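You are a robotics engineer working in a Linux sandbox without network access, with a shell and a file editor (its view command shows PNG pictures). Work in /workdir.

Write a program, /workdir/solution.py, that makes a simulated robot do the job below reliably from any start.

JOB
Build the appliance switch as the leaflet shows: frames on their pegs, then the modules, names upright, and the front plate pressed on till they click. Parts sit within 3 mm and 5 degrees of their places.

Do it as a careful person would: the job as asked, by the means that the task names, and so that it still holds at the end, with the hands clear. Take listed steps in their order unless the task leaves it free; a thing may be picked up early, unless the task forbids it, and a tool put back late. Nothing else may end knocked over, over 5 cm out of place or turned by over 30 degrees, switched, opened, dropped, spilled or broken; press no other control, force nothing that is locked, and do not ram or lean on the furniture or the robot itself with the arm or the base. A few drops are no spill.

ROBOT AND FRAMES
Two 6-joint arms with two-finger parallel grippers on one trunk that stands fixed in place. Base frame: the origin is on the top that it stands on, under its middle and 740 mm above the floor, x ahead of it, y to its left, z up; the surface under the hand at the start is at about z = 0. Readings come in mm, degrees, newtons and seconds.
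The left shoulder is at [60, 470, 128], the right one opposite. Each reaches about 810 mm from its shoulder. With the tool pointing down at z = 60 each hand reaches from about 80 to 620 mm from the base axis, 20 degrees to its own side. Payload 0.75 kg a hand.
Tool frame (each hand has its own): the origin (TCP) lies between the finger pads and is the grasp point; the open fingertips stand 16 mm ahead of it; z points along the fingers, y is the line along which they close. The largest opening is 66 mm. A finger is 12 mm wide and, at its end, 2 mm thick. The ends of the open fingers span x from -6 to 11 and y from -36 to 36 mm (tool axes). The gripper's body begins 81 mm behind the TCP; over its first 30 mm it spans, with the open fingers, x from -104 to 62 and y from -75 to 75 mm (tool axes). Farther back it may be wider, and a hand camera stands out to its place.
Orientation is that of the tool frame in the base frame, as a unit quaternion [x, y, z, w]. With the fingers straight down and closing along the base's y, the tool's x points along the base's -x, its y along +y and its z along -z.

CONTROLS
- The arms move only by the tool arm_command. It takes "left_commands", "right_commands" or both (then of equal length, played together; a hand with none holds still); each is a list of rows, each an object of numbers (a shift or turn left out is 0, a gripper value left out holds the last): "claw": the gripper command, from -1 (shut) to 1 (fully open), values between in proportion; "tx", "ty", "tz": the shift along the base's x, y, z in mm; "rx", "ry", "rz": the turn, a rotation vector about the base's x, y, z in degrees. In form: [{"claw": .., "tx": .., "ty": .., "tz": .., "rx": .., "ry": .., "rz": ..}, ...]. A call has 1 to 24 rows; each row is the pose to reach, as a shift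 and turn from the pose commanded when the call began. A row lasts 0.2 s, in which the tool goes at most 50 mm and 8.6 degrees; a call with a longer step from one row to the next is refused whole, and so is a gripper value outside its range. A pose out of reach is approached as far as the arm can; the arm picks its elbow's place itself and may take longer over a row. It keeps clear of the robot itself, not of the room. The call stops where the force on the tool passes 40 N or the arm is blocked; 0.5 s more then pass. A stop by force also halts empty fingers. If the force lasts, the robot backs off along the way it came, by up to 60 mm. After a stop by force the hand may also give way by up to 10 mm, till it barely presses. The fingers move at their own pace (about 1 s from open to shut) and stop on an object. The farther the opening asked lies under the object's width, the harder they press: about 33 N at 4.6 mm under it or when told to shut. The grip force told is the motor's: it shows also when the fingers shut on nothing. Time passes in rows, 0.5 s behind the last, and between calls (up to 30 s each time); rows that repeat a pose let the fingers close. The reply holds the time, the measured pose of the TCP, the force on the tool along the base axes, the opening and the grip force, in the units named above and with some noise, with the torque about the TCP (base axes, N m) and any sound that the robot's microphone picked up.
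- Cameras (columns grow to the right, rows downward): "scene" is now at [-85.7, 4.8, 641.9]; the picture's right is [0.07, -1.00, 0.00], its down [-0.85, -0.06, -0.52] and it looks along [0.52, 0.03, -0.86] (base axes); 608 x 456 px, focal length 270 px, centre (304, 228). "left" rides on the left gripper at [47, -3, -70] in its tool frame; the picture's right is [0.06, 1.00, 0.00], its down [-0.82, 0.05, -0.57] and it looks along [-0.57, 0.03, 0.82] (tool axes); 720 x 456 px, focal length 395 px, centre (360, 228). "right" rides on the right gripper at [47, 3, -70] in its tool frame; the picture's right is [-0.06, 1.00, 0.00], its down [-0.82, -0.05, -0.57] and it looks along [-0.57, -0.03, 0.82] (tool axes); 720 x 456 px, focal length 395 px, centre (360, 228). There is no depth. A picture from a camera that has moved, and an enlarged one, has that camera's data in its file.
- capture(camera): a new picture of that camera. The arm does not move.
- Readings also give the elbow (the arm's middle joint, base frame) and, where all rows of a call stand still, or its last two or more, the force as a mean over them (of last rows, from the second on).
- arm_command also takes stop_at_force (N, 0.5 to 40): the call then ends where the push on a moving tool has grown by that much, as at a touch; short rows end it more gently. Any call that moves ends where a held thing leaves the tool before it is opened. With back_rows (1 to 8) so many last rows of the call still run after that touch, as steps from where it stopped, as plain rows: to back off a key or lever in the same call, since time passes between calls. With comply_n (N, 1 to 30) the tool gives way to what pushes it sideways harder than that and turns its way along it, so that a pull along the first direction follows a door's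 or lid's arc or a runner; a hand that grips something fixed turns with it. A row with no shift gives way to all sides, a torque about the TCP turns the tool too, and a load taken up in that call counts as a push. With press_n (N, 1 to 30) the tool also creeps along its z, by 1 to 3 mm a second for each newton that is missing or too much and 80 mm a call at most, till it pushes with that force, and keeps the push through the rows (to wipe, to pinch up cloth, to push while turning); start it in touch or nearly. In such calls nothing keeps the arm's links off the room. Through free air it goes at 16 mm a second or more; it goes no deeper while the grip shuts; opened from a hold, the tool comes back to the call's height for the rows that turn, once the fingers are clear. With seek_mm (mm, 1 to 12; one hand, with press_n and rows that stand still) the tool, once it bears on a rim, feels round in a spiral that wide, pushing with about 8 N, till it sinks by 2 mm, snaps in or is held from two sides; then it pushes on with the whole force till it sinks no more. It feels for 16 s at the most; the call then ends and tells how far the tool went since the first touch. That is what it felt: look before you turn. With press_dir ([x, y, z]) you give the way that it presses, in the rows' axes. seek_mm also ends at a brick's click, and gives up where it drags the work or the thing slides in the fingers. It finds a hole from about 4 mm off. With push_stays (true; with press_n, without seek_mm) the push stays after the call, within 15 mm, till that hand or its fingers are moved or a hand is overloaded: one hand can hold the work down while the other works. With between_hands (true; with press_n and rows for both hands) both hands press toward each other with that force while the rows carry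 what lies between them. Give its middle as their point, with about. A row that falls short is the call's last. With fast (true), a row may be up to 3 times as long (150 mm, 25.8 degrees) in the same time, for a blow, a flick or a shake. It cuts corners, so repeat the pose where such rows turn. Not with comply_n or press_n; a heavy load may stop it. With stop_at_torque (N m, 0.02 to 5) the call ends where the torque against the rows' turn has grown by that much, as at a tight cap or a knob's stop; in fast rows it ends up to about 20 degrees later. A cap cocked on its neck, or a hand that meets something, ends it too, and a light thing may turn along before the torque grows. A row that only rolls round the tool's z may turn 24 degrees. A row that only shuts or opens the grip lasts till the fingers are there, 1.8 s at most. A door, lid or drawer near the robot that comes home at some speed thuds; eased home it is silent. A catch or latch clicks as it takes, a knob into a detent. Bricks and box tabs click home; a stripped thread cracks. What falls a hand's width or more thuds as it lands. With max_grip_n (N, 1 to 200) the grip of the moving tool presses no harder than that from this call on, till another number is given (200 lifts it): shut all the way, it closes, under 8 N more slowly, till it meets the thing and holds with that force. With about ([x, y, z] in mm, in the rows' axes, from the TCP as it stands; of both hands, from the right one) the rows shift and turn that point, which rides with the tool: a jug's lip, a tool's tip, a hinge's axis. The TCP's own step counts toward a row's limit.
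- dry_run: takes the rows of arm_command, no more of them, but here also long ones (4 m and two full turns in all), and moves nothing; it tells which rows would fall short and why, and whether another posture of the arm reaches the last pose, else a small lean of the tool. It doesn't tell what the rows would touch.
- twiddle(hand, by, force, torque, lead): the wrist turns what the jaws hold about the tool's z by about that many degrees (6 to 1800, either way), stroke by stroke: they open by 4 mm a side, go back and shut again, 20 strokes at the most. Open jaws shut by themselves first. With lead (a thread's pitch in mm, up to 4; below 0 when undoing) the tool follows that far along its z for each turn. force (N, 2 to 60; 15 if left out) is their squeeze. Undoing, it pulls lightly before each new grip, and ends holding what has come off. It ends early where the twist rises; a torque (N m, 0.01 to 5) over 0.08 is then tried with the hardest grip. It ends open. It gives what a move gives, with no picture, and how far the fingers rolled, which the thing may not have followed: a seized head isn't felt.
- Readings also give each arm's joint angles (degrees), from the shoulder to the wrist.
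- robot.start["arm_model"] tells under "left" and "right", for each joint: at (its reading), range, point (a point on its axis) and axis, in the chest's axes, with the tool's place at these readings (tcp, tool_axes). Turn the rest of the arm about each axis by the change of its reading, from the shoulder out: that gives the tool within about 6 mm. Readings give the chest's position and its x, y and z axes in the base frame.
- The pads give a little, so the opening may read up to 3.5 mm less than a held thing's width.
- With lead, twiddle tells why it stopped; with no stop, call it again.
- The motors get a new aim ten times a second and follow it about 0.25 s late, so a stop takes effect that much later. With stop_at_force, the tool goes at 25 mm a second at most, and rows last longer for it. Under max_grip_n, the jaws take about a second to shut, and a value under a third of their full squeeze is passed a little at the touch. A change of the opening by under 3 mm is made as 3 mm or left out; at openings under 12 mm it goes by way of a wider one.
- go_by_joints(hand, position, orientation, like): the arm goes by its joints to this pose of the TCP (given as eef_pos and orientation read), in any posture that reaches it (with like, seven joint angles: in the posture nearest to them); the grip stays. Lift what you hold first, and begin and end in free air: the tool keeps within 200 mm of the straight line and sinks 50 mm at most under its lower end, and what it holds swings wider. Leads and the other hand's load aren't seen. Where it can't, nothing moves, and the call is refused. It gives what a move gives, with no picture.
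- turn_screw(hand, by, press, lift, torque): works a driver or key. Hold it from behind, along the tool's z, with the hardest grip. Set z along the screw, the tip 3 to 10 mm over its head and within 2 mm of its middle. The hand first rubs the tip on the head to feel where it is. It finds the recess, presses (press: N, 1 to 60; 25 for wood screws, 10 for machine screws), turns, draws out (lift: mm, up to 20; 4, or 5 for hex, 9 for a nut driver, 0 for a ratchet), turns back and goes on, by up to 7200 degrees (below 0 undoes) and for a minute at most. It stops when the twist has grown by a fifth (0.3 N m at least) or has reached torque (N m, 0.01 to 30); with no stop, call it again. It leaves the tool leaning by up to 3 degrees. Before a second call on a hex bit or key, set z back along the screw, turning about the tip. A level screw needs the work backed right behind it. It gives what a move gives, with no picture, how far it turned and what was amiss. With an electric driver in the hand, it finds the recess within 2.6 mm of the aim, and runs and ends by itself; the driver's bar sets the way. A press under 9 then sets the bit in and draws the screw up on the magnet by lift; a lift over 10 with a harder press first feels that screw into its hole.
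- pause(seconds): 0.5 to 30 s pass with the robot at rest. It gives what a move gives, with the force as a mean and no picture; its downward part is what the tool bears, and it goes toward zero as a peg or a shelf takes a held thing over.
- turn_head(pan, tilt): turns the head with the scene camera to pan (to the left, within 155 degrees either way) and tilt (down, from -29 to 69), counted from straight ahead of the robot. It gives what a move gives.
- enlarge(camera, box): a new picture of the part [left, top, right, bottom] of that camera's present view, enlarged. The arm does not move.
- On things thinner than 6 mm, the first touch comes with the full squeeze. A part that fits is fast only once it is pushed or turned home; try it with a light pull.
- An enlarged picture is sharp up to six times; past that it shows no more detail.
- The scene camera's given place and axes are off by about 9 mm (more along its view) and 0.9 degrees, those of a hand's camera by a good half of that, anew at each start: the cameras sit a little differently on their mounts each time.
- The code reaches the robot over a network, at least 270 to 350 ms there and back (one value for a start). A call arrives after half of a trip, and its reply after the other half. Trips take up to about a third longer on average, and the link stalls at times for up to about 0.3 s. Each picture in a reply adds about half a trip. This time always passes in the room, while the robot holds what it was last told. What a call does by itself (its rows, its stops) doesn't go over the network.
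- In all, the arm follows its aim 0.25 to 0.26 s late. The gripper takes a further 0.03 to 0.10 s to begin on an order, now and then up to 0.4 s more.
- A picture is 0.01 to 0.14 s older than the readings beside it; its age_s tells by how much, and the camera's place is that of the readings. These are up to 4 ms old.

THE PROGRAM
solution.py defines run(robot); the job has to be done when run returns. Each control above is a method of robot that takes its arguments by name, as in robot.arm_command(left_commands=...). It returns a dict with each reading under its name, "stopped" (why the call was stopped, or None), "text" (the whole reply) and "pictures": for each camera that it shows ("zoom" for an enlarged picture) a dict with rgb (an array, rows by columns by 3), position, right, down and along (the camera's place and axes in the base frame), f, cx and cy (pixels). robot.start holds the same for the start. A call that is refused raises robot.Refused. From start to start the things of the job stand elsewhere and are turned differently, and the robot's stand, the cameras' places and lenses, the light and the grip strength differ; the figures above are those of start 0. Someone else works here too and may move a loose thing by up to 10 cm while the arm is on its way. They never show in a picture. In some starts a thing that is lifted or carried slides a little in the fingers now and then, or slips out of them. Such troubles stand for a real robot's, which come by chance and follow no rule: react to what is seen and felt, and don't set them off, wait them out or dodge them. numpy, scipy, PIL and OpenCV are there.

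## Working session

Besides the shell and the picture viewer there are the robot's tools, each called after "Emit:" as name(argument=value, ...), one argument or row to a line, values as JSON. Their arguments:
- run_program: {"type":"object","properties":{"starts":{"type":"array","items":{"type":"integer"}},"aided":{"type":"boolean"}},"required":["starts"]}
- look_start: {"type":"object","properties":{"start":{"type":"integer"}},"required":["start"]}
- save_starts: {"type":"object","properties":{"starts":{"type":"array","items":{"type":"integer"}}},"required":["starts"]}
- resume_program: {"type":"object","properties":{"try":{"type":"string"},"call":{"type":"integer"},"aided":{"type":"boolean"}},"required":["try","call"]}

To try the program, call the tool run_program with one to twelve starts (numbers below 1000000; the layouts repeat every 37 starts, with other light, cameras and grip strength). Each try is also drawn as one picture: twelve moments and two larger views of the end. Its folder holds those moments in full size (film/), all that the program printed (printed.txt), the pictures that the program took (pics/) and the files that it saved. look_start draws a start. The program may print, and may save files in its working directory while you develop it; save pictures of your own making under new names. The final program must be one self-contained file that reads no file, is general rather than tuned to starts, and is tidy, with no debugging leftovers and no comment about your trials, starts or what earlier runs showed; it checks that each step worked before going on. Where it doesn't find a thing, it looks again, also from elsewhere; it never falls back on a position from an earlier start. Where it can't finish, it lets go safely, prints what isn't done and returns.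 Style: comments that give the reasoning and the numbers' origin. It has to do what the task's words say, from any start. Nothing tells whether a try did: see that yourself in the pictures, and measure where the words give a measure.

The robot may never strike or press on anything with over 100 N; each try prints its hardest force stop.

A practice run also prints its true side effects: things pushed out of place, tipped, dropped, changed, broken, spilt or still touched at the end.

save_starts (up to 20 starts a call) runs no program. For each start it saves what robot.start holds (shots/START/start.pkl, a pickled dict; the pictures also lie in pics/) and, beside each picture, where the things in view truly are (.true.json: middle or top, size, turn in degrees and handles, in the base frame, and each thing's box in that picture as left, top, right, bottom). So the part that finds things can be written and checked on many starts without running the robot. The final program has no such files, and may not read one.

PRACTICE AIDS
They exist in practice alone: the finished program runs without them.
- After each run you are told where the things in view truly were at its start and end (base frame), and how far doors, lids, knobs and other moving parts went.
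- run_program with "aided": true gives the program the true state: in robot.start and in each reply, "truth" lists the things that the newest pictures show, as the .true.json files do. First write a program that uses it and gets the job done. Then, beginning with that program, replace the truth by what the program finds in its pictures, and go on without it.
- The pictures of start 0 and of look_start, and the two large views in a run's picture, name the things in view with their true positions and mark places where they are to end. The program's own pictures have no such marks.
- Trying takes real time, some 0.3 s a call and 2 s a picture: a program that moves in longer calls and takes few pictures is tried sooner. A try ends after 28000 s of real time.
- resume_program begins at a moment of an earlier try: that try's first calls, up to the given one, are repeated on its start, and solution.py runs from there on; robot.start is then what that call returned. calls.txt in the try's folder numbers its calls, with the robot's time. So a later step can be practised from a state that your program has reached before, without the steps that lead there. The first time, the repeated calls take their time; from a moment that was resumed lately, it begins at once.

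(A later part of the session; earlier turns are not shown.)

```bash
cd /workdir; cat > w/mont.py <<'E'
import sys,glob,cv2,numpy as np
d=sys.argv[1]; names=sys.argv[2].split()
ims=[]
for n in names:
    f=glob.glob('/workdir/runs/%s/pics/%03d_*.png'%(d,int(n)))[0]
    im=cv2.resize(cv2.imread(f),(600,380))
    cv2.putText(im,f.split('/')[-1][:-4],(5,25),0,0.9,(0,255,255),2); ims.append(im)
while len(ims)%3: ims.append(np.zeros_like(ims[0]))
cv2.imwrite('/workdir/w/a.png',np.vstack([np.hstack(ims[i:i+3]) for i in range(0,len(ims),3)]))
E
python3 w/mont.py 029_start100 "428 436 440 444 465 468 476 481 485 503 508 526"
```

```text
(no output)
```

View /workdir/w/a.png

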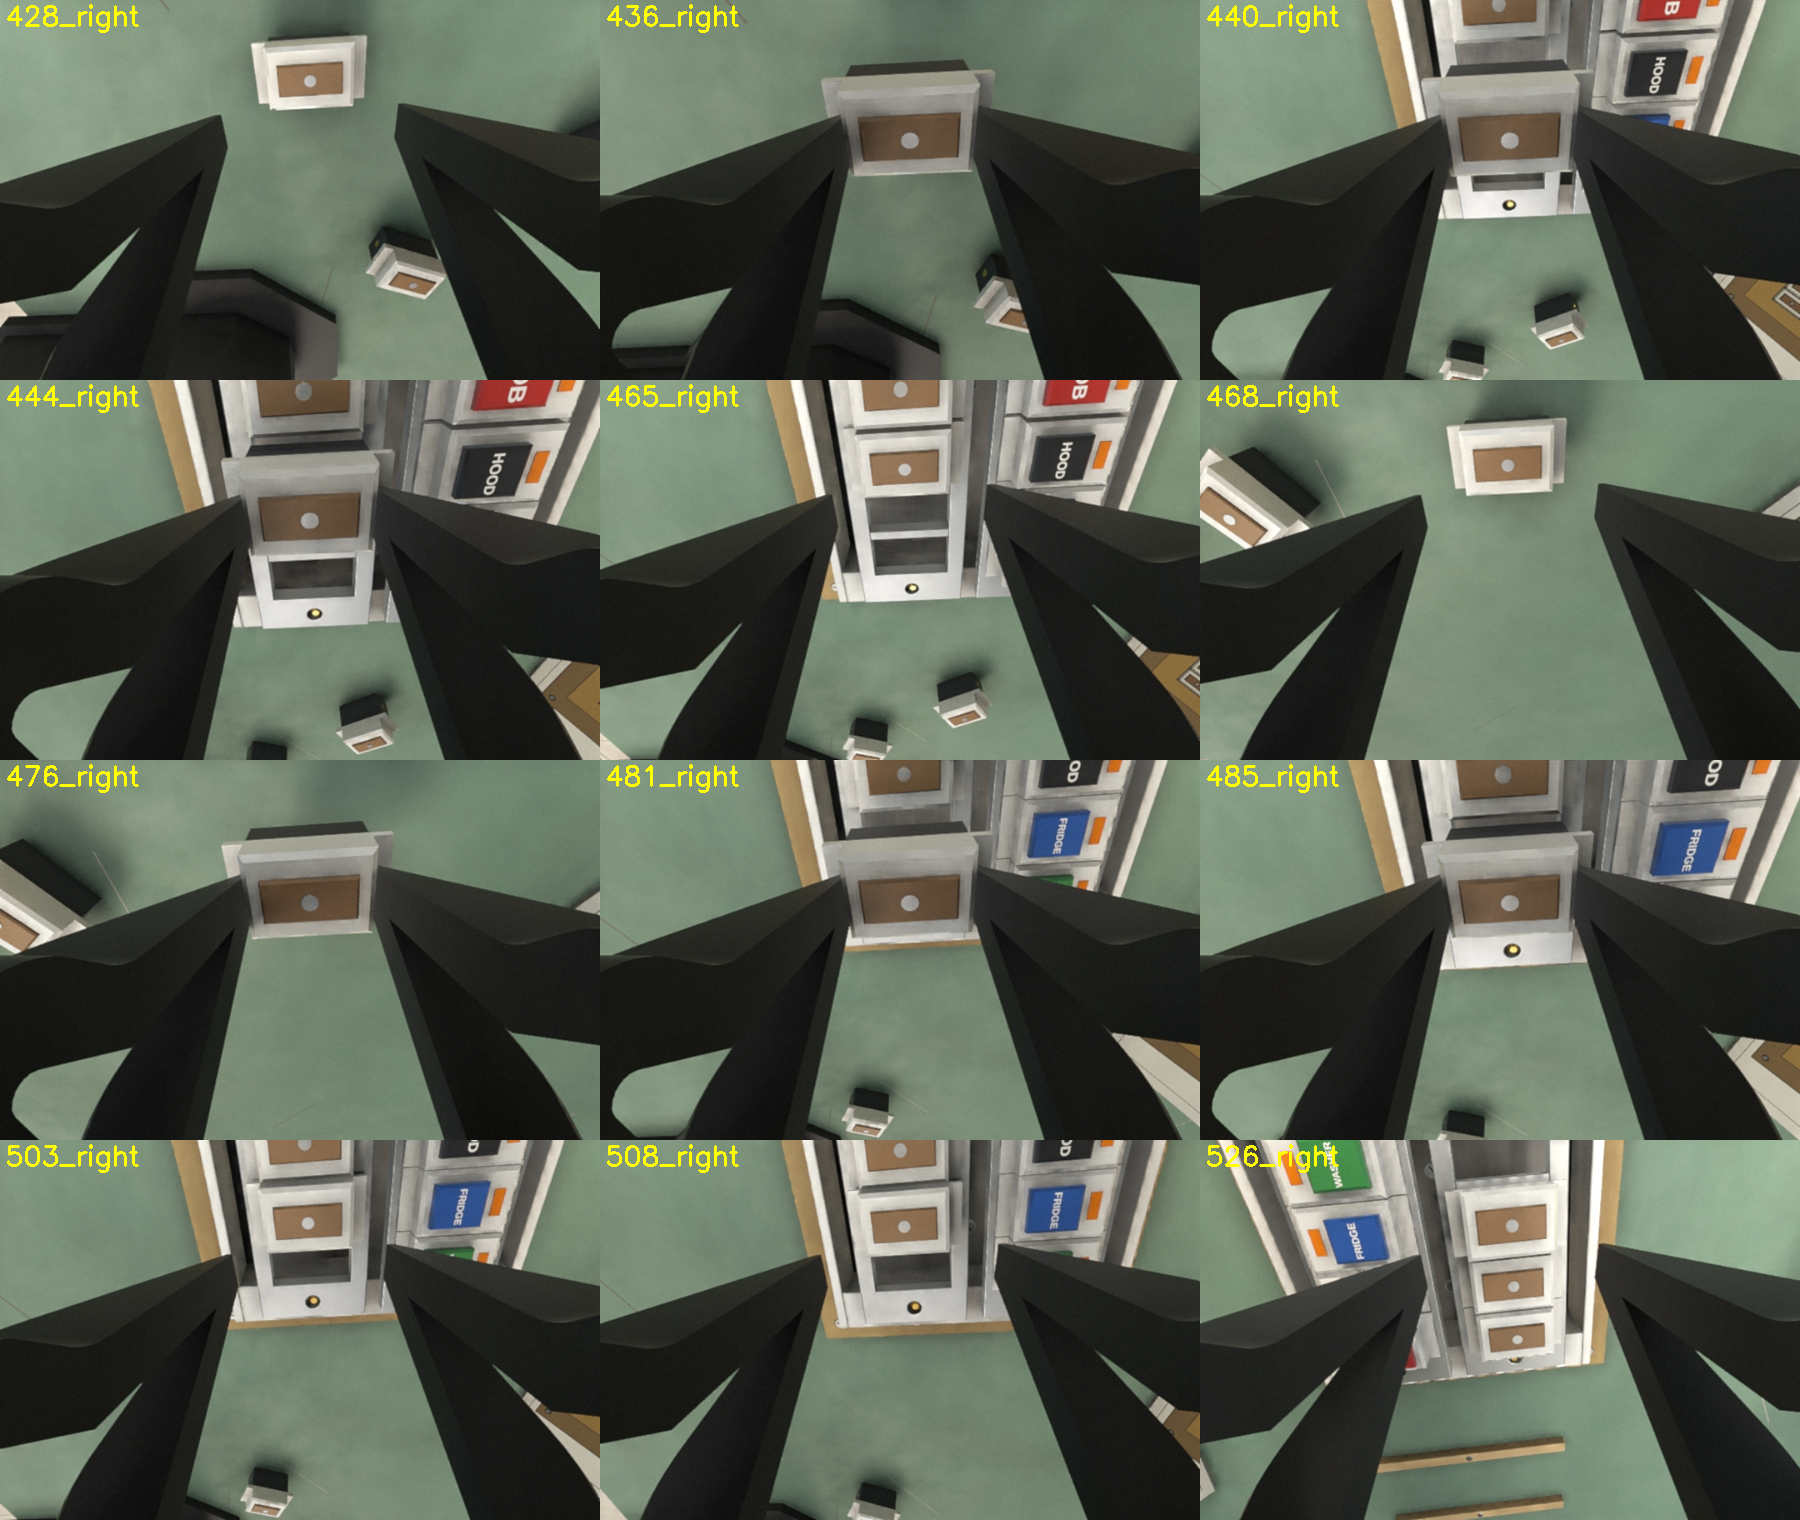

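```bash
cd /workdir; sed -n '/^class Trouble/,/^class Planner/p' solution.py | head -420
```

```text
class Trouble(Exception):
    """A step did not work; the job looks round and goes on from what it sees."""


class Knock(Trouble):
    """A move was stopped by the force on the tool."""


class Arm:
    def __init__(self, robot, name):
        self.robot, self.name, self.side = robot, name, 1 if name == "right" else -1
        self.lead = np.zeros(6)             # how far each joint's aim is ahead of it, sag aside
        self.doubt = np.full(6, 0.1)        # the variance of that
        self.error = np.zeros(12)           # joint offsets, then how far each gives to gravity
        self.clicked = False                # whether a click was heard since this was last reset
        self.take(robot.start)
        self.shots = [(robot.start["pictures"][name], self.q)]
        self.told_mount = inv(self.told) @ self.camera_told(self.shots[0][0])
        self.learn_camera()

    def learn_camera(self):
        """Colour cast and mount from the last pictures; their mean blurs all but the fingers."""
        frames = [data["rgb"] for data, _ in self.shots]
        colours = np.array([bench_colour(rgb) for rgb in frames])
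        self.bench = np.median(colours / colours[:, 1:2], axis=0) * np.median(colours[:, 1])
        fits = [find_mount(self.side, dict(self.shots[0][0], rgb=rgb), self.opening)
                for rgb in [np.mean(frames, axis=0, dtype=np.float32)] + frames[1:]]
        self.mount = max(fits, key=lambda fit: fit[1])[0]

    @staticmethod
    def camera_told(data):
        axes = Rotation.from_matrix(np.c_[data["right"], data["down"], data["along"]])
        return pose(data["position"], axes.as_matrix())

    def take(self, reply):
        self.told = pose(reply[self.name + "_eef_pos"],
                         Rotation.from_quat(reply[self.name + "_orientation"]).as_matrix())
        self.q = joints_for(self.side, self.told, True)
        self.opening = reply[self.name + "_opening"]
        self.force = norm(reply[self.name + "_wrist_force"])
        self.listen(reply)

    def listen(self, reply):
        if re.search(r"heard:.*(snap|click)", reply.get("text", "")):
            self.clicked = True

    def true_pose(self, q):
        return chain(self.side, q + self.deviation(q))[0]

    def deviation(self, q):
        return self.error[:6] + self.error[6:] * leverage(self.side, q)

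    @property
    def T(self):
        """Where the tool truly is."""
        return self.true_pose(self.q)

    def reading_for(self, T):
        q = joints_for(self.side, T, True)
        return q - self.deviation(q - self.error[:6])

    def strain(self, T):
        """Infinite for a pose out of reach; else it grows as the wrist straightens or twists, and
        as the elbow straightens or folds the hand against the upper arm."""
        q = joints_for(self.side, T)
        if q is None or (q - self.error[:6] < LOWEST).any() or (q - self.error[:6] > HIGHEST).any():
            return np.inf
        elbow = max((55 - q[2]) / 10, (q[2] - 152) / 5, 0)
        return elbow ** 2 + (max(35 - q[4], 0) / 10) ** 2 + (q[3] / 50) ** 2

    def balls(self, T, hand):
        """The hand's balls at a pose, and some for the forearm."""
        elbow, wrist = chain(self.side, joints_for(self.side, T, True))[2][[2, 4]]
        forearm = [np.r_[wrist + s * (elbow - wrist), 45] for s in (0.2, 0.4, 0.7, 1)]
        return np.vstack([np.c_[apply(T, hand[:, :3]), hand[:, 3]], forearm])

    def sag(self, q):
        return SAG_PER_PULL * leverage(self.side, q)

    def band(self, q):
        return BAND + BAND_PER_PULL * np.abs(leverage(self.side, q))

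    def line(self, A, B, pace):
        """Poses on a straight line; the hand turns as the joints would, so within their ranges."""
        a, b = joints_for(self.side, A, True), joints_for(self.side, B, True)
        turn = np.abs(b - a)[[0, 3, 4, 5]].sum() / 2 + angle(A[:3, 2], B[:3, 2]) / 2
        turn = max(turn, abs(b[5] - a[5]) + abs(b[0] - a[0]))
        rows = int(np.ceil(max(norm((B - A)[:3, 3]) / pace, turn / 7, 0.01)))
        # The first and last rows are half as long, so that a held thing isn't jerked.
        shares = np.r_[np.arange(0.5, rows) / rows, 1] if rows > 1 else [1]
        return [pose((A + s * (B - A))[:3, 3], chain(self.side, a + s * (b - a))[0][:3, :3])
                for s in shares]

    def command(self, rows):
        try:
            reply = self.robot.arm_command(**{self.name + "_commands": rows})
        except self.robot.Refused as refusal:
            raise Trouble("a move of the %s arm was refused: %s" % (self.name, refusal))
        self.take(reply)
        return reply

    def play(self, aims):
        """Sends joint aims (readings plus leads) as rows, in as many calls as that takes."""
        origin = chain(self.side, self.q + self.lead - self.sag(self.q))[0]
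        poses, last = [], origin
        for aim in aims:
            target = chain(self.side, aim - self.sag(aim))[0]
            step = gap(target, last)
            parts = int(max(norm(step[:3]) / 48, norm(step[3:]) / 8.3)) + 1
            poses += [nudge(last, step * (i + 1) / parts) for i in range(parts)]
            last = target
        for i in range(0, len(poses), 24):
            rows = [dict(zip(("tx", "ty", "tz", "rx", "ry", "rz"), map(float, gap(T, origin))))
                    for T in poses[i:i + 24]]
            origin = poses[i:i + 24][-1]
            reply = self.command(rows)
            if reply["stopped"]:
                self.lead, self.doubt = self.sag(self.q), np.full(6, 0.3)
                kind = Knock if "force" in reply["stopped"] else Trouble
                raise kind("the %s arm %s" % (self.name, reply["stopped"]))
        self.lead = aims[-1] - self.q

    def follow(self, poses, touching=False):
        before, rest, lead, aims = self.q, self.q, np.zeros(6), []
        for T in poses:
            q = self.reading_for(T)
            band, moving = self.band(q), np.abs(q - rest) > 0.04
            lead, rest = np.where(moving, np.sign(q - rest) * band, lead), np.where(moving, q, rest)
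            aims.append(rest + lead)
        self.play(aims + aims[-1:] * 2)     # two rows more let the arm settle before it is read
        if not touching:
            # A joint that slid in free air stands at its band's edge. That corrects the estimate,
            # fully after a long move and only in part after a short one, which scatters as much.
            travel = np.abs(self.q - before)
            slid = (travel > 0.2) & (lead != 0)
            self.doubt += (0.02 * travel.max()) ** 2 + 0.03 ** 2
            gain = self.doubt / (self.doubt + SCATTER ** 2)
            self.lead += gain * (np.where(slid, lead, np.clip(self.lead, -band, band)) - self.lead)
            self.doubt *= 1 - gain * slid

    def off(self, T):
        """How far the hand is from T: mm at the fingertips, with a degree counted as 1 mm."""
        here = self.T
        return max(norm(apply(T, TIP) - apply(here, TIP)), norm(gap(T, here)[3:]))

    def move(self, T, within=6.0, pace=30.0, tries=4, touching=False):
        """Goes straight to T, and again from the readings till it is near enough."""
        for _ in range(tries):
            if self.off(T) < within:
                return True
            self.follow(self.line(self.T, T, pace), touching)
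        return self.off(T) < within

    def push(self, force, rest, rows=4):
        """Winds up each joint's spring from the readings `rest` so that the fingertips push with
        just this force (N). A command straight beyond the touch would push sideways as hard."""
        slopes = jacobian(self.side, rest + self.deviation(rest), apply(self.true_pose(rest), TIP))
        lead = np.degrees(slopes[:3].T @ force) / 1000 / SPRING
        lead += np.clip(lead, -self.band(rest), self.band(rest)) / 2
        start = self.q + self.lead
        self.play([start + s * (rest + lead - start)
                   for s in np.minimum(np.arange(1, rows + 3) / rows, 1)])

    def open_to(self, width):
        before = self.q
        self.command([{"claw": float(np.clip(width / 33 - 1, -1, 1))}])
        self.lead = self.lead + before - self.q

    def look(self):
        reply = self.robot.capture(camera=self.name)
        data = reply["pictures"][self.name]
        self.listen(reply)
        self.told = self.camera_told(data) @ inv(self.told_mount)
        self.q = joints_for(self.side, self.told, True)
        self.shots = self.shots[-5:] + [(data, self.q)]
        return self.picture(data, self.q)

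    def picture(self, data, q):
        T = self.true_pose(q)
        return Picture(data, T @ self.mount, self.bench, moved(fingers(self.opening), T))

    def view(self, target, distance, R, up=10.0):
        """The tool's pose from which the camera sees a point `up` degrees above its axis."""
        ray = np.array([0, -np.sin(np.radians(up)), np.cos(np.radians(up))])
        return pose(target - R @ apply(self.mount, distance * ray), R)


def calibrate(arms, sightings, box):
    """Fits the joints' errors so that all sightings (arm, readings, match, camera) show one box."""
    sigma = np.r_[1.5, 1, 1, 3, 3, 3, 0, 0.7, 0.7, 3, 3, 0]
    noise = np.diag([0.8, 0.8, 0.5, 0.25, 0.25, 0.2]) ** 2

    def misfit(x):
        for arm, error in zip(arms, x[3:].reshape(-1, 12)):
            arm.error = error * sigma
        T = pose((x[0], x[1], BOX_TOP), rot(Z * x[2]))
        off = [np.linalg.solve(np.linalg.cholesky(match.spread + noise),
                               gap(arm.true_pose(q) @ arm.mount @ inv(camera) @ match.T, T))
               for arm, q, match, camera in sightings]
        return np.r_[np.arcsinh(np.ravel(off) / 2) * 2, x[3:]]
    x = least_squares(misfit, np.r_[box[:2, 3], heading(box[:3, 0]), np.zeros(24)]).x
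    misfit(x)   # leaves the best errors with the arms
    return pose((x[0], x[1], BOX_TOP), rot(Z * x[2]))


# ---------------------------------------------------------------------------------------------
# The scene: where the box, the leaflet and the parts are, and ways round them.
# ---------------------------------------------------------------------------------------------

# The head's mast and the two arms' feet, as the scene camera shows them.
ROBOT = ([stud(-10, 0, 52, 0, 70, "black"), block(-40, 0, 65, 30, 70, 700, "black")]
         + [stud(60, 470 * side, r, 0, z, "black") for side in BOTH
            for r, z in ((112, 22), (62, 150))])
# The robot keeps a hand, by its readings, out of this space round each foot (mapped with dry_run).
GUARD = [stud(60, 470 * side, 118, 0, 88, "black", 6) for side in BOTH]
TABLE = [block(300, 0, 900, 900, -50, 0, "bench")]

# Bench points (x, y) to look at and the hand's lean for each. A view shows a strip 600 mm wide and
# 130 mm deep in front of the fingers, and the hand stays short of and above the leaflet.
SURVEY = [(x, y, lean) for y in (-250, 130, 420)
          for x, lean in ((110, 10), (230, 10), (350, 0), (470, -15))]
# Each further survey looks from elsewhere: its views are shifted (mm) and turned (degrees).
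ELSEWHERE = ((0, 0, 0), (-50, -110, 12), (25, 90, -12))
# Close views of the box: the camera's distance, the hand's turn and its lean.
BOX_VIEWS = ((230, 10, -5), (200, 70, -15), (220, 130, -12),
             (260, 40, 0), (230, 100, -5), (200, -10, -10))
# For each family: the turns of its plan view to try, how many places, and its half sizes.
HUNTS = {"plate": (np.arange(0, 90, 7.5), 3, (70, 70, 15)),
         "frame": (np.arange(0, 180, 10), 6, (66, 26, 10)),
         "module": ([0], 24, (25, 25, 25))}
SURE = 0.62     # true parts show over 0.7 of their outline, look-alikes under 0.6


def family_of(kind):
    return kind if kind in ("frame", "plate") else "module"


def views_of(pictures, family, place):
    """The pictures, first those that show most of a part at a place, and most from above."""
    corners = apply(place, np.mgrid[-1:2, -1:2, 1:2].reshape(3, -1).T * HUNTS[family][2])
    return sorted(pictures, reverse=True, key=lambda picture: (
        picture.shows(corners).mean() + 0.5 * unit(picture.eye - place[:3, 3])[2]))


def confirmed(pictures, family, guesses, support):
    """(merit, picture, pose) of a part near the guesses; each picture that agrees adds up to 1.

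    In one picture the box's own edges can pass for a part, but not at the same place in another.
    """
    plenty = 100 if family == "module" else 250     # outline points; fewer count for less

    def sight(picture, guesses, tries):
        match = search(picture, SHAPES[family], guesses, 12, belief((8,) * 6), support, tries)
        return match.score * min(match.points / plenty, 1) ** 0.5, picture, match.T

    views = views_of(pictures, family, guesses[0])
    best = sight(views[0], guesses, 2)
    if best[0] > 0.25:      # a fit from a wrong tilt finds only some of the edges
        tilted = [best[2] @ pose(R=rot(s * turn)) for turn in (12 * X, 6 * Y, 6 * Z) for s in BOTH]
        best = max(best, sight(views[0], tilted, 6), key=rating)
    sights, place = [best], best[2][:3, 3]
    for picture in views[1:] if best[0] > 0.45 else ():
        apart = min(angle(picture.eye - place, other.eye - place) for _, other, _ in sights)
        if apart > 12 and len(sights) < 4:
            sights.append(sight(picture, [best[2]], 2))
    good = sorted((entry for entry in sights if entry[0] > 0.45), key=rating, reverse=True)
    totals = [(sum(merit for merit, _, other in good if norm((other - T)[:3, 3]) < 4), picture, T)
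              for _, picture, T in good]
    return max(totals, key=rating, default=(0, None, None))


class Part:
    """A loose part at pose T. Its kind is "module" as long as its face hasn't been seen."""

    def __init__(self, kind, T):
        self.kind, self.T = kind, T
        self.family = family_of(kind)
        self.failed = []        # the holds that went wrong with it where it lies
        self.moves = 0          # how often it has been set down again

    @property
    def solids(self):
        return moved(SHAPES[self.kind], self.T)

    @property
    def upright(self):
        return angle(self.T[:3, 2], Z) < 30

    def covers(self, point):
        """Whether a point lies over the part, so that a second match there is an echo of it."""
        if self.family == "module":
            return room_at(point, self.solids) < 8
        return (np.abs(apply(inv(self.T), point))[:2] < HUNTS[self.family][2][:2]).all()


class Slot:
    """A part's place in the box's axes. `local` follows the part within its play."""

    def __init__(self, name, kind, place, frame=None):
        self.name, self.kind, self.frame = name, kind, frame
        self.nominal = self.local = pose(place)
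        self.filled = self.home = False
        self.tried = []         # the holds with which it has been pressed

    @property
    def solids(self):
        return moved(SHAPES[self.kind], self.local) if self.filled else []

    def contains(self, kind, local):
        """Whether a part at a pose in the box's axes is this slot's and lies in it, home or not."""
        off = gap(local, self.nominal)
        turn = wrap(heading(local[:3, 0]), 360 if kind in SWITCHES else 180)
        return (kind == self.kind and norm(off[:2]) < 5 and off[2] < 18 and abs(turn) < 5
                and angle(local[:3, 2], Z) < 15)


def leaflet_steps():
    """The frames, the switches in the far row, the fuses in the near row, then the plate."""
    far, near = Slot("far frame", "frame", Y * ROW), Slot("near frame", "frame", -Y * ROW)
    windows = [(PITCH * (i - 1.5), 0, FRAME_TOP) for i in range(4)]
    switches = [Slot(kind + " switch", kind, at + Y * ROW, far)
                for kind, at in zip(SWITCHES, windows)]
    fuses = [Slot("fuse %d" % i, "fuse", at - Y * ROW, near) for i, at in enumerate(windows, 1)]
    return [far, near] + switches + fuses + [Slot("front plate", "plate", (0, 0, 0))]


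class Scene:
    def __init__(self, robot):
        self.arms = self.left, self.right = Arm(robot, "left"), Arm(robot, "right")
        self.slots = leaflet_steps()
        self.box, self.leaflet, self.bare = None, None, None
        self.box_seen = False   # whether the box was where expected when last looked at
        self.loose = []

    def assembly(self, but=None):
        """The box and what is on it, in the box's axes."""
        return BOX + [solid for slot in self.slots if slot is not but for solid in slot.solids]

    def fixed(self):
        return ROBOT + ([] if self.leaflet is None else moved(LEAFLET, self.leaflet))

    def things(self, but=None):
        """All that the fingers must not touch, the bench aside."""
        solids = self.fixed() + ([] if self.box is None else moved(self.assembly(), self.box))
        return solids + [solid for part in self.loose if part is not but for solid in part.solids]

    def travel(self, arm, T, load=(), within=4.0, opening=None):
        """Goes to T by the lowest way that is clear; `load` is a held shape in the tool's axes."""
        if opening is not None and abs(arm.opening - opening) > 2:
            arm.open_to(opening)
        hand, solids, A = hand_balls(arm.opening, load), self.things() + TABLE + GUARD, arm.T
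        ends = [(P[:3, 3], clearance(arm.balls(P, hand), solids) - 2) for P in (A, T)]

        def raised(P, height, pull):
            out = (P[:3, 3] - shoulder(arm.side)) * (1, 1, 0)
            inward = -unit(out) * np.clip(norm(out) - 250, 0, pull)
            return shifted(P, Z * (height - P[2, 3]) + inward)

        def lack(way):
            # 18 mm of room, as the hand trails by up to 10; less near ends that have less.
            worst = 0
            for P in (P for a, b in zip([A] + way, way) for P in arm.line(a, b, 20)):
                need = min([18] + [room + 0.3 * norm(P[:3, 3] - end) for end, room in ends])
                worst = max(worst, need - clearance(arm.balls(P, hand), solids),
                            10 * (joints_for(arm.side, P) is None))
                if worst >= least:
                    break
            return worst

        best, least = [T], np.inf
        ways = [[T]] + [[raised(P, max(A[2, 3], T[2, 3]) + rise, pull) for P in (A, T)] + [T]
                        for rise in (0, 25, 55, 100, 160) for pull in (0, 70, 150)]
        for way in ways:
            if lack(way) < least:
                best, least = way, lack(way)
            if least == 0:
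                break
        if least > 14:
            raise Trouble("there is no clear way for the %s arm" % arm.name)
        for P in best[:-1]:
            arm.move(P, 8, tries=1)
        if not arm.move(T, within) and arm.off(T) > 8:
            raise Trouble("the %s arm does not get there" % arm.name)

    def park(self, arm):
        T = pose((230, -430 * arm.side, 230), attitude(0))
        if arm.off(T) > 20:
            self.travel(arm, T, within=10)

    def use(self, arm):
        """Gets the other arm out of the way."""
        self.park(self.left if arm is self.right else self.right)
        return arm

    def look_at(self, arm, target, distance, R, up=10.0):
        self.travel(self.use(arm), arm.view(target, distance, R, up), within=6, opening=66)
        return arm.look()

    def sight_box(self, picture):
        """The box in a picture, if it shows well; its near side faces the robot, give or take."""
        T = shifted(propose([picture], "box", np.arange(-130, -49, 8), [])[0][1], Z * BOX_TOP)
        guesses = [T @ pose(R=rot(Z * turn)) for turn in (-6, 0, 6)]
        match = search(picture, self.assembly(), guesses, 20, belief((20, 20, 15, 5, 5, 5)))
        return match if match.score > 0.55 and match.points > 150 else None

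    def views_of_box(self, arm, centre, skip=0):
        """Close pictures of the box, one by one, from several sides and heights."""
        for distance, yaw, lean in np.roll(BOX_VIEWS, -skip, axis=0):
            view = centre[:3, 3], distance, attitude(yaw * arm.side, lean)
            if arm.strain(arm.view(*view)) < np.inf:
                yield self.look_at(arm, *view)

    def find_box(self):
        """Finds the box, then looks at it from several sides to learn each arm's errors."""
        for x, y in ((280, 20), (200, 100), (360, 100), (200, -80), (360, -80)):
            match = self.sight_box(self.look_at(self.left, (x, y, 0), 330, attitude(0), 15))
            if match:
                break
        else:
            raise Trouble("the box was not found")
```

```bash
cd /workdir; sed -n 130,260p solution.py; grep -n "^class \|^def " solution.py | sed -n 1,200p | tr '\n' ' '
```

```text
        rings = np.array(rings, float)
        k, n = rings.shape[:2]
        self.corners = v = rings.reshape(-1, 3)
        self.paint, self.smooth = PAINTS.index(paint), smooth
        self.centre = v.mean(0)
        self.radius = np.linalg.norm(v - self.centre, axis=1).max()
        faces = [list(range(n)), list(range((k - 1) * n, k * n))]
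        faces += [[r * n + i, r * n + (i + 1) % n, (r + 1) * n + (i + 1) % n, (r + 1) * n + i]
                  for r in range(k - 1) for i in range(n)]
        normals = np.array([unit(np.cross(v[f[2]] - v[f[0]], v[f[-1]] - v[f[1]])) for f in faces])
        middles = np.array([v[f].mean(0) for f in faces])
        self.normals = normals * np.sign(((middles - self.centre) * normals).sum(1))[:, None]
        self.offsets = (self.normals * middles).sum(1)
        beside = {}
        for j, face in enumerate(faces):
            for ends in zip(face, face[1:] + face[:1]):
                beside.setdefault(tuple(sorted(ends)), []).append(j)
        self.edges, self.edge_faces = np.array(list(beside)), np.array(list(beside.values()))


def block(x, y, hx, hy, z0, z1, paint, top=0.0, foot=0.0):
    """A cuboid round (x, y) with half sizes hx, hy, chamfered at its top and foot."""
    levels = [(z0, foot), (z0 + foot, 0)] if foot else [(z0, 0)]
    levels += [(z1 - top, 0), (z1, top)] if top else [(z1, 0)]
    signs = ((-1, -1), (1, -1), (1, 1), (-1, 1))
    return Solid([[(x + a * (hx - c), y + b * (hy - c), z) for a, b in signs] for z, c in levels],
                 paint)


def stud(x, y, r, z0, z1, paint, top=0.0):
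    levels = [(z0, 0), (z1 - top, 0), (z1, top)] if top else [(z0, 0), (z1, 0)]
    turn = np.arange(12) * np.pi / 6
    return Solid([[(x + (r - c) * np.cos(a), y + (r - c) * np.sin(a), z) for a in turn]
                  for z, c in levels], paint, smooth=True)


BOTH = (-1, 1)
ROW, PITCH = 30.0, 25.0     # the rows lie at y = +-ROW, a row's windows PITCH apart
BOX_TOP = 46.0              # the box's rim above the bench; the box's origin is in this plane
PEG, FRAME_TOP, PLATE_TOP = 7.8, 8.0, 15.0
BODY, FLANGE, HEAD = 22.0, 3.0, 13.0    # a module below and above its flange's underside

BOX = ([block(0, 0, 100, 95, -BOX_TOP, -34.4, "wood"),
        block(0, 0, 52.1, 68.1, -34.4, -31, "hollow")]
       + [block(a * 62.5, 0, 10.4, 68.1, -34.4, 0, "white") for a in BOTH]
       + [block(0, a * 70.5, 72.9, 2.4, -34.4, 0, "white") for a in BOTH]
       + [stud(a * 58, b * ROW, 2.85, 0, PEG, "peg", 1.4) for a in BOTH for b in BOTH])

FRAME = ([block(0, a * 22.25, 66, 3.75, 0, FRAME_TOP, "steel") for a in BOTH]
         + [block(a * 57.05, 0, 8.95, 18.5, 0, FRAME_TOP, "steel") for a in BOTH]
         + [block(i * PITCH, 0, 1.9, 18.5, 0, FRAME_TOP, "steel") for i in (-1, 0, 1)]
         + [stud(a * 58, 0, 3.65, FRAME_TOP, FRAME_TOP + .02, "black") for a in BOTH])

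PLATE = ([block(0, a * 60.3, 73, 12.7, 12, PLATE_TOP, "brass") for a in BOTH]
         + [block(a * 61.67, 0, 11.33, 47.6, 12, PLATE_TOP, "brass") for a in BOTH]
         + [block(0, 0, 50.34, 12.4, 12, PLATE_TOP, "brass")]
         + [block(a * 72, 0, 1, 73, 0, 12, "brass") for a in BOTH]
         + [block(0, a * 72, 71, 1, 0, 12, "brass") for a in BOTH])

BLANK = [block(0, 0, 10.1, 18, -BODY, 0, "black", foot=2),
         block(0, 0, 12.1, 22.5, 0, FLANGE, "white"),
         block(0, 0, 12.1, 17, FLANGE, HEAD, "white", top=1.5)]

# The leaflet's far row from left to right; a name is upright when the orange lamp is at +y.
SWITCHES = ("red", "black", "blue", "green")
SHAPES = {name: BLANK + [block(0, -4, 7.9, 9.4, HEAD, 17, name, top=.6),
                         block(0, 11, 5, 2, HEAD, 13.8, "orange")] for name in SWITCHES}
SHAPES.update(fuse=BLANK + [block(0, 0, 6, 12.5, HEAD, 14.3, "brown"),
                            stud(0, 0, 2.25, 14.3, 14.8, "white")],
              module=BLANK, box=BOX, frame=FRAME, plate=PLATE)

# The leaflet is a 420 x 300 mm card that leans back by 62 degrees from its foot; with the prop
# behind it, it is 195 mm deep.
LEAFLET = [Solid([[(x, -4, 0), (x, 200, 0), (x, 150, 268), (x, 137, 268)]
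                  for x in (-215, 215)], "white")]


def fingers(opening):
    """The fingers in the tool's axes; fitted to their outline in the hand cameras."""
    def ring(side, z):
        back = (16 - z) / 36
        near, far = opening / 2 + 3.44 * back, opening / 2 + 2.07 + 14.87 * back
        front, rear = 8.87 + 7.44 * back, -0.93 - 12.84 * back
        return [(rear, side * near, z), (front, side * near, z),
                (front, side * far, z), (rear, side * far, z)]
    return [Solid([ring(side, -48), ring(side, 16)], "finger") for side in BOTH]


def moved(shape, T):
    """A copy of a shape as it lies at pose T."""
    out = []
    for solid in shape:
        twin = copy.copy(solid)
        twin.corners, twin.centre = apply(T, solid.corners), apply(T, solid.centre)
        twin.normals = solid.normals @ T[:3, :3].T
        twin.offsets = solid.offsets + twin.normals @ T[:3, 3]
        out.append(twin)
    return out


def cast(solids, eye, rays):
    """For each ray: how far along it the first solid lies, that solid's paint and its normal."""
    depth, paint = np.full(len(rays), 1e5), np.zeros(len(rays), int)
    normal = np.tile(Z, (len(rays), 1))
    ways = unit(rays)
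    for solid in solids:
        to = solid.centre - eye
        near = np.flatnonzero(to @ to - (ways @ to) ** 2 < solid.radius ** 2)
        if not len(near):
            continue
        slope = rays[near] @ solid.normals.T + 1e-9
        t = (solid.offsets - solid.normals @ eye) / slope
        entries = np.where(slope < 0, t, -np.inf)
        enter, leave = entries.max(1), np.where(slope > 0, t, np.inf).min(1)
        hit = (enter < leave) & (enter > 0) & (enter < depth[near])
        i = near[hit]
        depth[i], paint[i] = enter[hit], solid.paint
        normal[i] = solid.normals[entries[hit].argmax(1)]
    return depth, paint, normal


def tone(paint, normal):
    up = np.clip((normal[:, 2:] - 0.2) / 0.5, 0, 1)
    return up * TONES[paint, 0] + (1 - up) * TONES[paint, 1]


# ---------------------------------------------------------------------------------------------
# Seeing. A shape's edges are projected into a picture and its pose is changed until they lie on
# edges of the right colours. That gives the pose relative to the camera to a few tenths of a mm.
# ---------------------------------------------------------------------------------------------

27:def unit(v): 31:def rot(vector): 35:def rotvec(R): 39:def pose(p=(0, 0, 0), R=None): 47:def inv(T): 51:def apply(T, points): 55:def nudge(T, step): 60:def gap(A, B): 65:def shifted(T, shift): 69:def heading(v): 73:def wrap(angle, period=360.0): 77:def angle(a, b): 81:def norm(v): 85:def rating(option): 95:def opponent(rgb): 126:class Solid: 150:def block(x, y, hx, hy, z0, z1, paint, top=0.0, foot=0.0): 159:def stud(x, y, r, z0, z1, paint, top=0.0): 207:def fingers(opening): 218:def moved(shape, T): 230:def cast(solids, eye, rays): 251:def tone(paint, normal): 261:def bench_colour(rgb): 276:def exposed(rgb, bench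): 284:class Picture: 320:def sample(image, pixels): 326:class Outline: 412:class Match: 419:def belief(sigma, axes=np.eye(3)): 425:def refine(picture, shape, guess, prior, around=(), start=None, reaches=(10, 7, 5, 3.5, 2.5, 2)): 450:def search(picture, shape, guesses, radius, prior, around=(), tries=3): 467:def find_mount(side, data, opening): 540:def paint_likeness(colours, paint): 552:def mask(picture, solids): 559:def birds_eye(pictures, masks, paint, height): 573:def propose(pictures, kind, yaws, known, count=1): 597:def resting(shape, R, place, floor=0.0): 604:def skyline(solids, points, side=1): 610:def settled(shape, place, support, steepest): 627:def leeway(solids, support): 637:def footprint(T): 649:def fallen(family, spot, support): 661:def identify(picture, T): 687:def shows_body(picture, T, around): 697:def recognise(picture, family, place, around, rests=RESTS): 728:def shoulder(side): 732:def chain(side, q): 743:def joints_for(side, T, nearest=False): 758:def jacobian(side, q, point): 764:def leverage(side, q): 774:def attitude(yaw, lean=0.0): 779:def nominal_mount(side): 792:def load_balls(solids): 798:def hand_balls(opening, load=()): 807:def clearance(balls, solids): 818:def room_at(point, solids): 839:class Trouble(Exception): 843:class Knock(Trouble): 847:class Arm: 1026:def calibrate(arms, sightings, box): 1072:def family_of(kind): 1076:def views_of(pictures, family, place): 1083:def confirmed(pictures, family, guesses, support): 1110:class Part: 1134:class Slot: 1155:def leaflet_steps(): 1165:class Scene: 1395:class Hold: 1432:def all_holds(arms, grips): 1438:def cheapest(options, extra, count=1): 1448:class Planner(Scene): 1531:def height(arm, T): 1536:def lower(arm, T, floor): 1546:def press(arm, T, hardest, floor=-np.inf): 1564:class Job(Planner):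 1879:def run(robot): 
```

```bash
cd /workdir; sed -n 1255,1563p solution.py
```

```text
            if match:
                break
        else:
            raise Trouble("the box was not found")
        centre, sightings = match.T, []
        for arm in self.arms:
            seen = []
            for picture in self.views_of_box(arm, centre):
                match = self.sight_box(picture)
                if match:
                    seen.append((arm, arm.q, match, picture.T))
                if len(seen) == 3:
                    break
            if not seen:
                raise Trouble("the %s camera does not make out the box" % arm.name)
            arm.learn_camera()
            sightings += seen
        self.box, self.box_seen = calibrate(self.arms, sightings, centre), True

    def survey(self, turn=0):
        """Looks over the whole bench and lists the loose parts anew."""
        dx, dy, yaw = ELSEWHERE[turn % len(ELSEWHERE)]
        pictures = []
        for x, y, lean in SURVEY:
            arm = self.right if y < 0 else self.left
            view = (x + dx, y + dy, 0), 320 / np.cos(np.radians(15 - lean)), attitude(yaw, lean), 20
            if arm.strain(arm.view(*view)) < np.inf:
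                pictures.append(self.look_at(arm, *view))
        self.detect(pictures)
        missing = [family for family in HUNTS if self.missing(family)]
        if missing and turn > 0:
            for arm in self.arms:
                pictures += islice(self.views_of_box(arm, self.box, turn - 1), 2)
            for family in missing:
                self.hunt_at_box(pictures, family)

    def detect(self, pictures):
        """Finds the leaflet, the loose parts and the bare bench in pictures from all over it."""
        self.loose = []
        if self.leaflet is None:
            score, place = propose(pictures, "leaflet", np.arange(-130, -49, 2), self.things())[0]
            if score < 0.6:
                raise Trouble("the leaflet was not found")
            self.leaflet = place
        for family in HUNTS:
            if self.missing(family):
                self.hunt(pictures, family, RESTS[:2])
        # What is still missing may have fallen, and then lies in some less common way.
        if self.missing("module"):
            self.hunt(pictures, "module", RESTS[2:])
        # Things may be set down where the bench shows bare, or will be once a module is gone.
        like = birds_eye(pictures, [mask(picture, []) for picture in pictures], "bench", 0)[0]
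        for part in self.loose:
            like[np.linalg.norm(GRID - part.T[:2, 3], axis=-1) < 45] = part.family == "module"
        bare = np.uint8(cv2.blur(like, (3, 3)) > 0.4)
        self.bare = cv2.distanceTransform(bare, cv2.DIST_L2, 3) * CELL

    def vacant(self, family):
        return [slot for slot in self.slots if family_of(slot.kind) == family and not slot.filled]

    def missing(self, family):
        return len(self.vacant(family)) > sum(part.family == family for part in self.loose)

    def hunt(self, pictures, family, rests):
        """Lists the parts of a family that lie on the bench."""
        yaws, count, _ = HUNTS[family]
        things, support, found = self.things(), moved(self.assembly(), self.box), []
        for score, place in propose(pictures, family, yaws, things, count):
            # A likely place gets a second chance in the next best picture.
            for picture in views_of(pictures, family, place)[:int(score > 0.4) + int(score > 0.6)]:
                kind, match = recognise(picture, family, place, things, rests)
                if match.score < SURE or match.points <= 25:
                    continue
                # The leaflet's drawings and the box's edges can look like parts that lie in them.
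                part = Part(kind, match.T)
                if room_at(part.T[:3, 3], self.fixed()) > 8 and leeway(part.solids, support) > -20:
                    found.append((match.score, part))
                if match.score > SURE + 0.1:
                    break
        self.enlist(found)

    def enlist(self, found):
        """Adds (score, part) finds to the loose parts; of several at one place, the best. A part
        that has fallen into its own slot is left there, to be checked and pressed home."""
        for _, part in sorted(found, key=rating, reverse=True):
            local = inv(self.box) @ part.T
            slot = next((slot for slot in self.slots if slot.contains(part.kind, local)), None)
            if slot is not None:
                if not slot.filled:
                    slot.filled, slot.local = True, pose((*slot.nominal[:2, 3], local[2, 3]))
            elif not any(other.covers(part.T[:3, 3]) for other in self.loose):
                self.loose.append(part)

    def hunt_at_box(self, pictures, family):
        """Lists a part that lies on the box or leans on it, by trying its slots and every place."""
        shape, support, found = SHAPES[family], moved(self.assembly(), self.box), []
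        reach = 110 if family == "module" else 165
        spots = np.mgrid[-reach:reach + 1:22, -reach:reach + 1:22, 0:1].reshape(3, -1).T
        groups = [[shifted(self.box @ slot.nominal, Z * lift) for lift in (0, 8)]
                  for slot in self.vacant(family)]
        groups += [fallen(family, self.box[:3, 3] * (1, 1, 0) + spot, support) for spot in spots]
        for guesses in groups:
            merit, picture, T = confirmed(pictures, family, guesses, support)
            # A match that is sunk into the assembly is one on what is built in.
            if merit <= 1 or leeway(moved(shape, T), support) < -6:
                continue
            # A white module's outline is also found in the white box, so its colours must show.
            kind, T = identify(picture, T) if family == "module" else (family, T)
            if any(slot.kind == kind for slot in self.vacant(family)):
                found.append((merit, Part(kind, T)))
            elif shows_body(picture, T, support):
                found.append((merit, Part("module", T)))
        for entry in sorted(found, key=rating, reverse=True):
            if self.missing(family):
                self.enlist([entry])


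# ---------------------------------------------------------------------------------------------
# Choosing how to hold a part. The hand leans to reach far places and to keep off the leaflet. A
# part that lies on its side, or that no one hold gets to its slot, is first set down elsewhere.
# ---------------------------------------------------------------------------------------------

# The fingers' turn from the part's y; the point (x, z) on it that they aim at, and how far past
# that their tips go; its width there; the openings to come with and to leave with; the leans.
Grip = namedtuple("Grip", "turn x z past width wide loose leans")
STEEP, ROUND = range(-48, 49, 6), range(-180, 180, 6)
# These leave the fingertips just clear of what the part is fitted on. The first is the best.
FITTING = {"frame": [Grip(0, x, 1.8, 0, 52, 66, 56, STEEP) for x in (0, -24, 24)],
           "plate": [Grip(0, 0, z, 0, 24.8, 40, 28.5, STEEP) for z in (4, 9, 12.5)],
           "module": [Grip(0, 0, 4.5, 0, 34, 48, 42, STEEP)]}
# On the bench a module is held deeper, by its flange's ends; where those are hemmed in, by its
# sides, its head or its body.
SHIFTING = dict(FITTING, module=[Grip(0, 0, 1.5, 5, 45, 58, 55, ROUND),
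                                 Grip(90, 0, 4, 6, 24.2, 40, 36, ROUND), FITTING["module"][0],
                                 Grip(0, 0, -12, 1, 36, 46, 44, range(84, 277, 6))])
SHUT = Grip(0, 0, PLATE_TOP, 0, 0, 50, 0, range(-36, 37, 6))    # for pressing on the plate
BACK = pose((0, 0, -45))    # from here the hand's camera sees the whole of what it is about to take
HOPELESS = 60.0             # a cost from which a way of doing something is ruled out


class Hold:
    """One way to hold a part; `tool` is the tool's pose in the part's axes."""

    def __init__(self, arm, grip, flip, lean):
        self.arm, self.grip, self.flip, self.lean = arm, grip, flip, lean
        R = attitude(grip.turn + flip, lean)
        # Leaning lowers a corner of each fingertip, so in a shallow grip the tips go up by as much.
        rise = 0 if grip.past else 7 * abs(np.sin(np.radians(lean)))
        self.tool = pose((grip.x, 0, grip.z + rise) - R @ (TIP - Z * grip.past), R)

    def resembles(self, other):
        return ((self.arm, self.grip, self.flip) == (other.arm, other.grip, other.flip)
                and abs(self.lean - other.lean) < 12)

    def slant(self, T):
        """A price on leaning with the part at T; past 50 degrees the hand would meet the bench."""
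        slant = np.degrees(acos(min(max(-T[2, :3] @ self.tool[:3, 2], -1), 1)))
        return (slant / 28) ** 2 if slant < 50 else np.inf

    def strain(self, T):
        """The arm's strain with the part at T and on the way there, with the price on leaning."""
        if self.slant(T) == np.inf:
            return np.inf
        tool = T @ self.tool
        return max(self.arm.strain(tool), self.arm.strain(tool @ BACK) / 2) + self.slant(T)

    def cramp(self, T, things, support):
        """A price on a lack of room. The fingertips are meant to come close to `support`."""
        hand, rooms = hand_balls(self.grip.wide), []
        for tool in (T @ self.tool, T @ self.tool @ BACK):
            balls = self.arm.balls(tool, hand)
            as_read = self.arm.balls(chain(self.arm.side, self.arm.reading_for(tool))[0], hand)
            rooms += [clearance(balls, things), clearance(balls[balls[:, 3] > 1.5], support),
                      clearance(as_read, GUARD)]
        return (max(12 - min(rooms), 0) / 4) ** 2 + max(2 - min(rooms), 0) * 10


def all_holds(arms, grips):
    """(cost, hold) for every hold; the later a grip is listed, the more it costs."""
    return [(2 * min(i, 2), Hold(arm, grip, flip, lean)) for i, grip in enumerate(grips)
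            for arm in arms for flip in (0, 180) for lean in grip.leans]


def cheapest(options, extra, count=1):
    """The best of (cost, ...) options once a slow extra cost, never negative, is added."""
    best = []
    for option in sorted(options, key=rating):
        if option[0] >= (best[-1][0] if len(best) == count else HOPELESS):
            break
        best = sorted(best + [(option[0] + extra(*option[1:]),) + option[1:]], key=rating)[:count]
    return [option for option in best if option[0] < HOPELESS]


class Planner(Scene):
    def pick_cost(self, hold, part, things):
        again = sum(hold.resembles(other) for other in part.failed)
        return 4 * again ** 2 + hold.cramp(part.T, things, TABLE)

    def fitting_holds(self, slot, grips):
        """Holds for a part in a slot, as (cost, hold, the part's pose). Only a switch has a top
        and a bottom end; the other parts are the same after half a turn."""
        things, support = self.fixed(), moved(self.assembly(), self.box)
        goals = [self.box @ slot.nominal @ pose(R=rot(Z * turn))
                 for turn in ((0,) if slot.kind in SWITCHES else (0, 180))]
        options = [(cost + 2 * hold.strain(goal), hold, goal)
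                   for cost, hold in all_holds(self.arms, grips) for goal in goals]
        return cheapest(options, lambda hold, goal: hold.cramp(goal, things, support), 100)

    def plan_fitting(self, part, slot):
        """(cost, hold, goal) for taking a part straight to its slot, or None."""
        things = self.things(part)
        options = [(cost + hold.strain(part.T) + angle(goal[:3, 0], part.T[:3, 0]) / 90, hold, goal)
                   for cost, hold, goal in self.fitting_holds(slot, FITTING[part.family])]
        best = cheapest(options, lambda hold, goal: self.pick_cost(hold, part, things))
        return best[0] if best and (part.upright or part.family != "module") else None

    def plan_shifting(self, part, slot, hold=None):
        """(cost, hold, place) for standing a part where it can well be taken to its slot from.

        A module that can't be stood up from where it lies is first laid where it can.
        """
        things, holds = self.things(part), all_holds(self.arms, SHIFTING[part.family])
        picks = [(0, hold)] if hold else cheapest(
            [(cost + hold.strain(part.T), hold) for cost, hold in holds],
            lambda hold: self.pick_cost(hold, part, things), 60)
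        fitting = [option[:2] for option in self.fitting_holds(slot, FITTING[part.family])
                   if angle(option[2][:3, 0], self.box[:3, 0]) < 90]
        plans = self.places(part, np.eye(3), picks, fitting, things)
        if part.family == "module" and not (plans and plans[0][0] < 18):
            for rest in (RESTS[1][0], RESTS[1][0].T):
                raising = [(8 + cost + hold.slant(pose()), hold) for cost, hold in holds]
                plans += self.places(part, rest, picks, raising, things)
        return min(plans, key=rating)[:3] if plans else None

    def places(self, part, rest, firsts, seconds, things):
        """The best place, if any, to rest a part with one of the first holds, so that one of the
        second can take it from there."""
        def promise(option):
            return option[0] + option[1].slant(pose(R=rest))
        firsts, seconds = (sorted(holds, key=promise)[:8] for holds in (firsts, seconds))
        shape, radius = SHAPES[part.kind], 32 if part.family == "module" else 80
        free = (self.bare > radius) & (np.abs(GRID[..., 0] - 260) < 180)
        ways = [(norm(spot - part.T[:2, 3]) + norm(spot - self.box[:2, 3]) / 2, spot)
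                for spot in GRID[::9, ::9][free[::9, ::9]]]
        options = []
        for yaw in range(0, 360, 30):
            turned = resting(shape, rot(Z * yaw) @ rest, np.zeros(3))
            for way, spot in sorted(ways, key=rating)[:70]:
                place = shifted(turned, (*spot, 0))
                first, second = (min([(cost + hold.strain(place), hold) for cost, hold in holds],
                                     key=rating, default=(np.inf, None))
                                 for holds in (firsts, seconds))
                options.append((first[0] + second[0] + way / 300, first[1], place, second[1]))

        def cramp(first, place, second):
            room = clearance(load_balls(moved(shape, place)), things)
            return (max(25 - room, 0) / 3) ** 2 + sum(hold.cramp(place, things, TABLE)
                                                      for hold in (first, second))
        return cheapest(options, cramp)


# ---------------------------------------------------------------------------------------------
# The job. Each pass of the main loop does one thing for the first slot that isn't done, and any
# trouble leads back to that loop with empty hands.
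# ---------------------------------------------------------------------------------------------

# Aims (mm) for further tries at a place, in case the pictures are a little off.
DITHER = [(0, 0), (0, 0), (1.1, 0), (-1.1, 0), (0, 1.1), (0, -1.1)]
# Heights (mm) above its seat at which a part may stop: on the pegs, the heads or its own catches.
LIFTS = {"frame": (0, 8), "plate": (0, 4, 9), "module": (0, 7, 14)}
FIRM = 28.0         # N that click most modules home; one that needs more is gripped anew first
HARDEST = 37.0      # N by the reading; the robot stops and backs off at 40
ROUNDS, PASSES = 3, 8   # a slot takes up to 5 passes if all goes well, and 3 more for each slip
KNOCKS = 3          # after so many force stops the job is left: something unseen is in the way


def height(arm, T):
    """How far the fingertips are above where tool pose T has them."""
    return (apply(arm.T, TIP) - apply(T, TIP))[2]


def lower(arm, T, floor):
    """Goes down toward T to a height or a standstill, in 4 mm steps that press with under 10 N."""
    stalls = 0
    while height(arm, T) > floor and stalls < 2:
        before = height(arm, T)
        arm.follow(arm.line(arm.T, shifted(T, Z * (before - 4)), 2), touching=True)
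        stalls = stalls + 1 if height(arm, T) > before - 1 else 0
    return height(arm, T)


def press(arm, T, hardest, floor=-np.inf):
    """Pushes down till a click or a height, harder each time that nothing gives.

    The arm is soft sideways, so under load it drifts and would wedge a module in its window; a
    side force of up to a quarter of the push steers against that.
    """
    force, aside = 8.0, np.zeros(3)
    while not arm.clicked and force <= hardest and height(arm, T) > floor:
        before = height(arm, T)
        arm.push(aside - force * Z, arm.reading_for(shifted(T, Z * before)))
        if arm.force > HARDEST:
            break
        aside -= (apply(arm.T, TIP) - apply(T, TIP)) * (0.8, 0.8, 0)
        aside *= min(1, force / 4 / (norm(aside) + 1e-6))
        if height(arm, T) > before - 2:
            force += 4 if arm.force < HARDEST - 5 else 2
```

```bash
cd /workdir; for s in 103 108 109; do echo $s; ls runs/029_start$s/pics/*.png | sed 's/.*\///;s/.png//;s/_right/r/;s/_left/l/' | tr '\n' ' '; echo; done
```

```text
103
000l 000r 000_scene 004l 006l 009l 011l 016r 019r 021r 026r 028r 031r 033r 038l 040l 043l 045l 048l 050l 053l 055l 058l 068l 073l 077l 092l 097l 105l 109l 112l 127l 133r 141r 145r 149r 167r 171r 178r 183r 197r 201r 210r 216r 220r 244r 250r 258r 263r 266r 287r 290r 300r 303r 306r 328r 331r 338r 343r 347r 368r 372r 379r 384r 388r 408r 412r 420r 424r 429r 448r 453r 461r 463r 467r 487r 491l 496r 498r 500r 502r 507l 509l 511l 513l 515l 517l 519l 524l 532l 536l 540l 552l 556l 578l 
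108
000l 000r 000_scene 004l 006l 009l 012l 017r 019r 022r 026r 028r 031r 033r 038l 040l 043l 045l 048l 050l 053l 055l 058l 069l 074l 077l 088l 093l 102l 106l 108l 123l 128r 137r 141r 144r 169r 173r 180r 185r 200r 208r 211r 215r 239r 244r 251r 255r 259r 277r 280r 285r 287r 289r 291r 296l 298l 301l 303l 305l 307l 309l 314r 322r 325r 330r 350r 357r 365r 369r 373r 390r 394r 402r 406r 410r 430r 434r 443r 449r 461r 462r 469r 473r 477r 498r 502l 519l 524r 531r 536r 552r 553r 560r 564r 567r 587r 591l 600l 604l 608l 619l 623l 643l 
109
000l 000r 000_scene 004l 006l 009l 012l 016r 019r 022r 026r 028r 031r 033r 038l 040l 043l 045l 048l 050l 053l 055l 059l 070l 076l 081l 099l 104l 111l 114l 116l 129l 135r 139r 141r 143r 145r 151l 153l 156l 158l 160l 162l 167r 175r 179r 183r 202r 207r 217r 220r 222r 246r 249r 258r 262r 266r 285r 289r 300r 304r 308r 330r 334r 341r 344r 349r 372r 376r 386r 391r 405r 406r 412r 416r 421r 440r 445r 453r 457r 470r 471r 478r 481r 485r 504r 510r 528r 532r 540r 542r 557r 566r 571r 586r 587r 596r 600r 604r 626r 630l 638l 642l 646l 657l 663r 681r 
```

```bash
cd /workdir; python3 w/mont.py 029_start108 "38 251 277 280 314 322 502 519 524" && cp w/a.png w/b.png; python3 w/mont.py 029_start103 "50 53 491 524 532 578"; python3 - <<'E'
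import cv2,numpy as np
a=cv2.imread('/workdir/w/a.png');b=cv2.imread('/workdir/w/b.png')
cv2.imwrite('/workdir/w/a.png',cv2.resize(np.vstack([b,a]),None,fx=0.8,fy=0.8))
E
```

```text
(no output)
```

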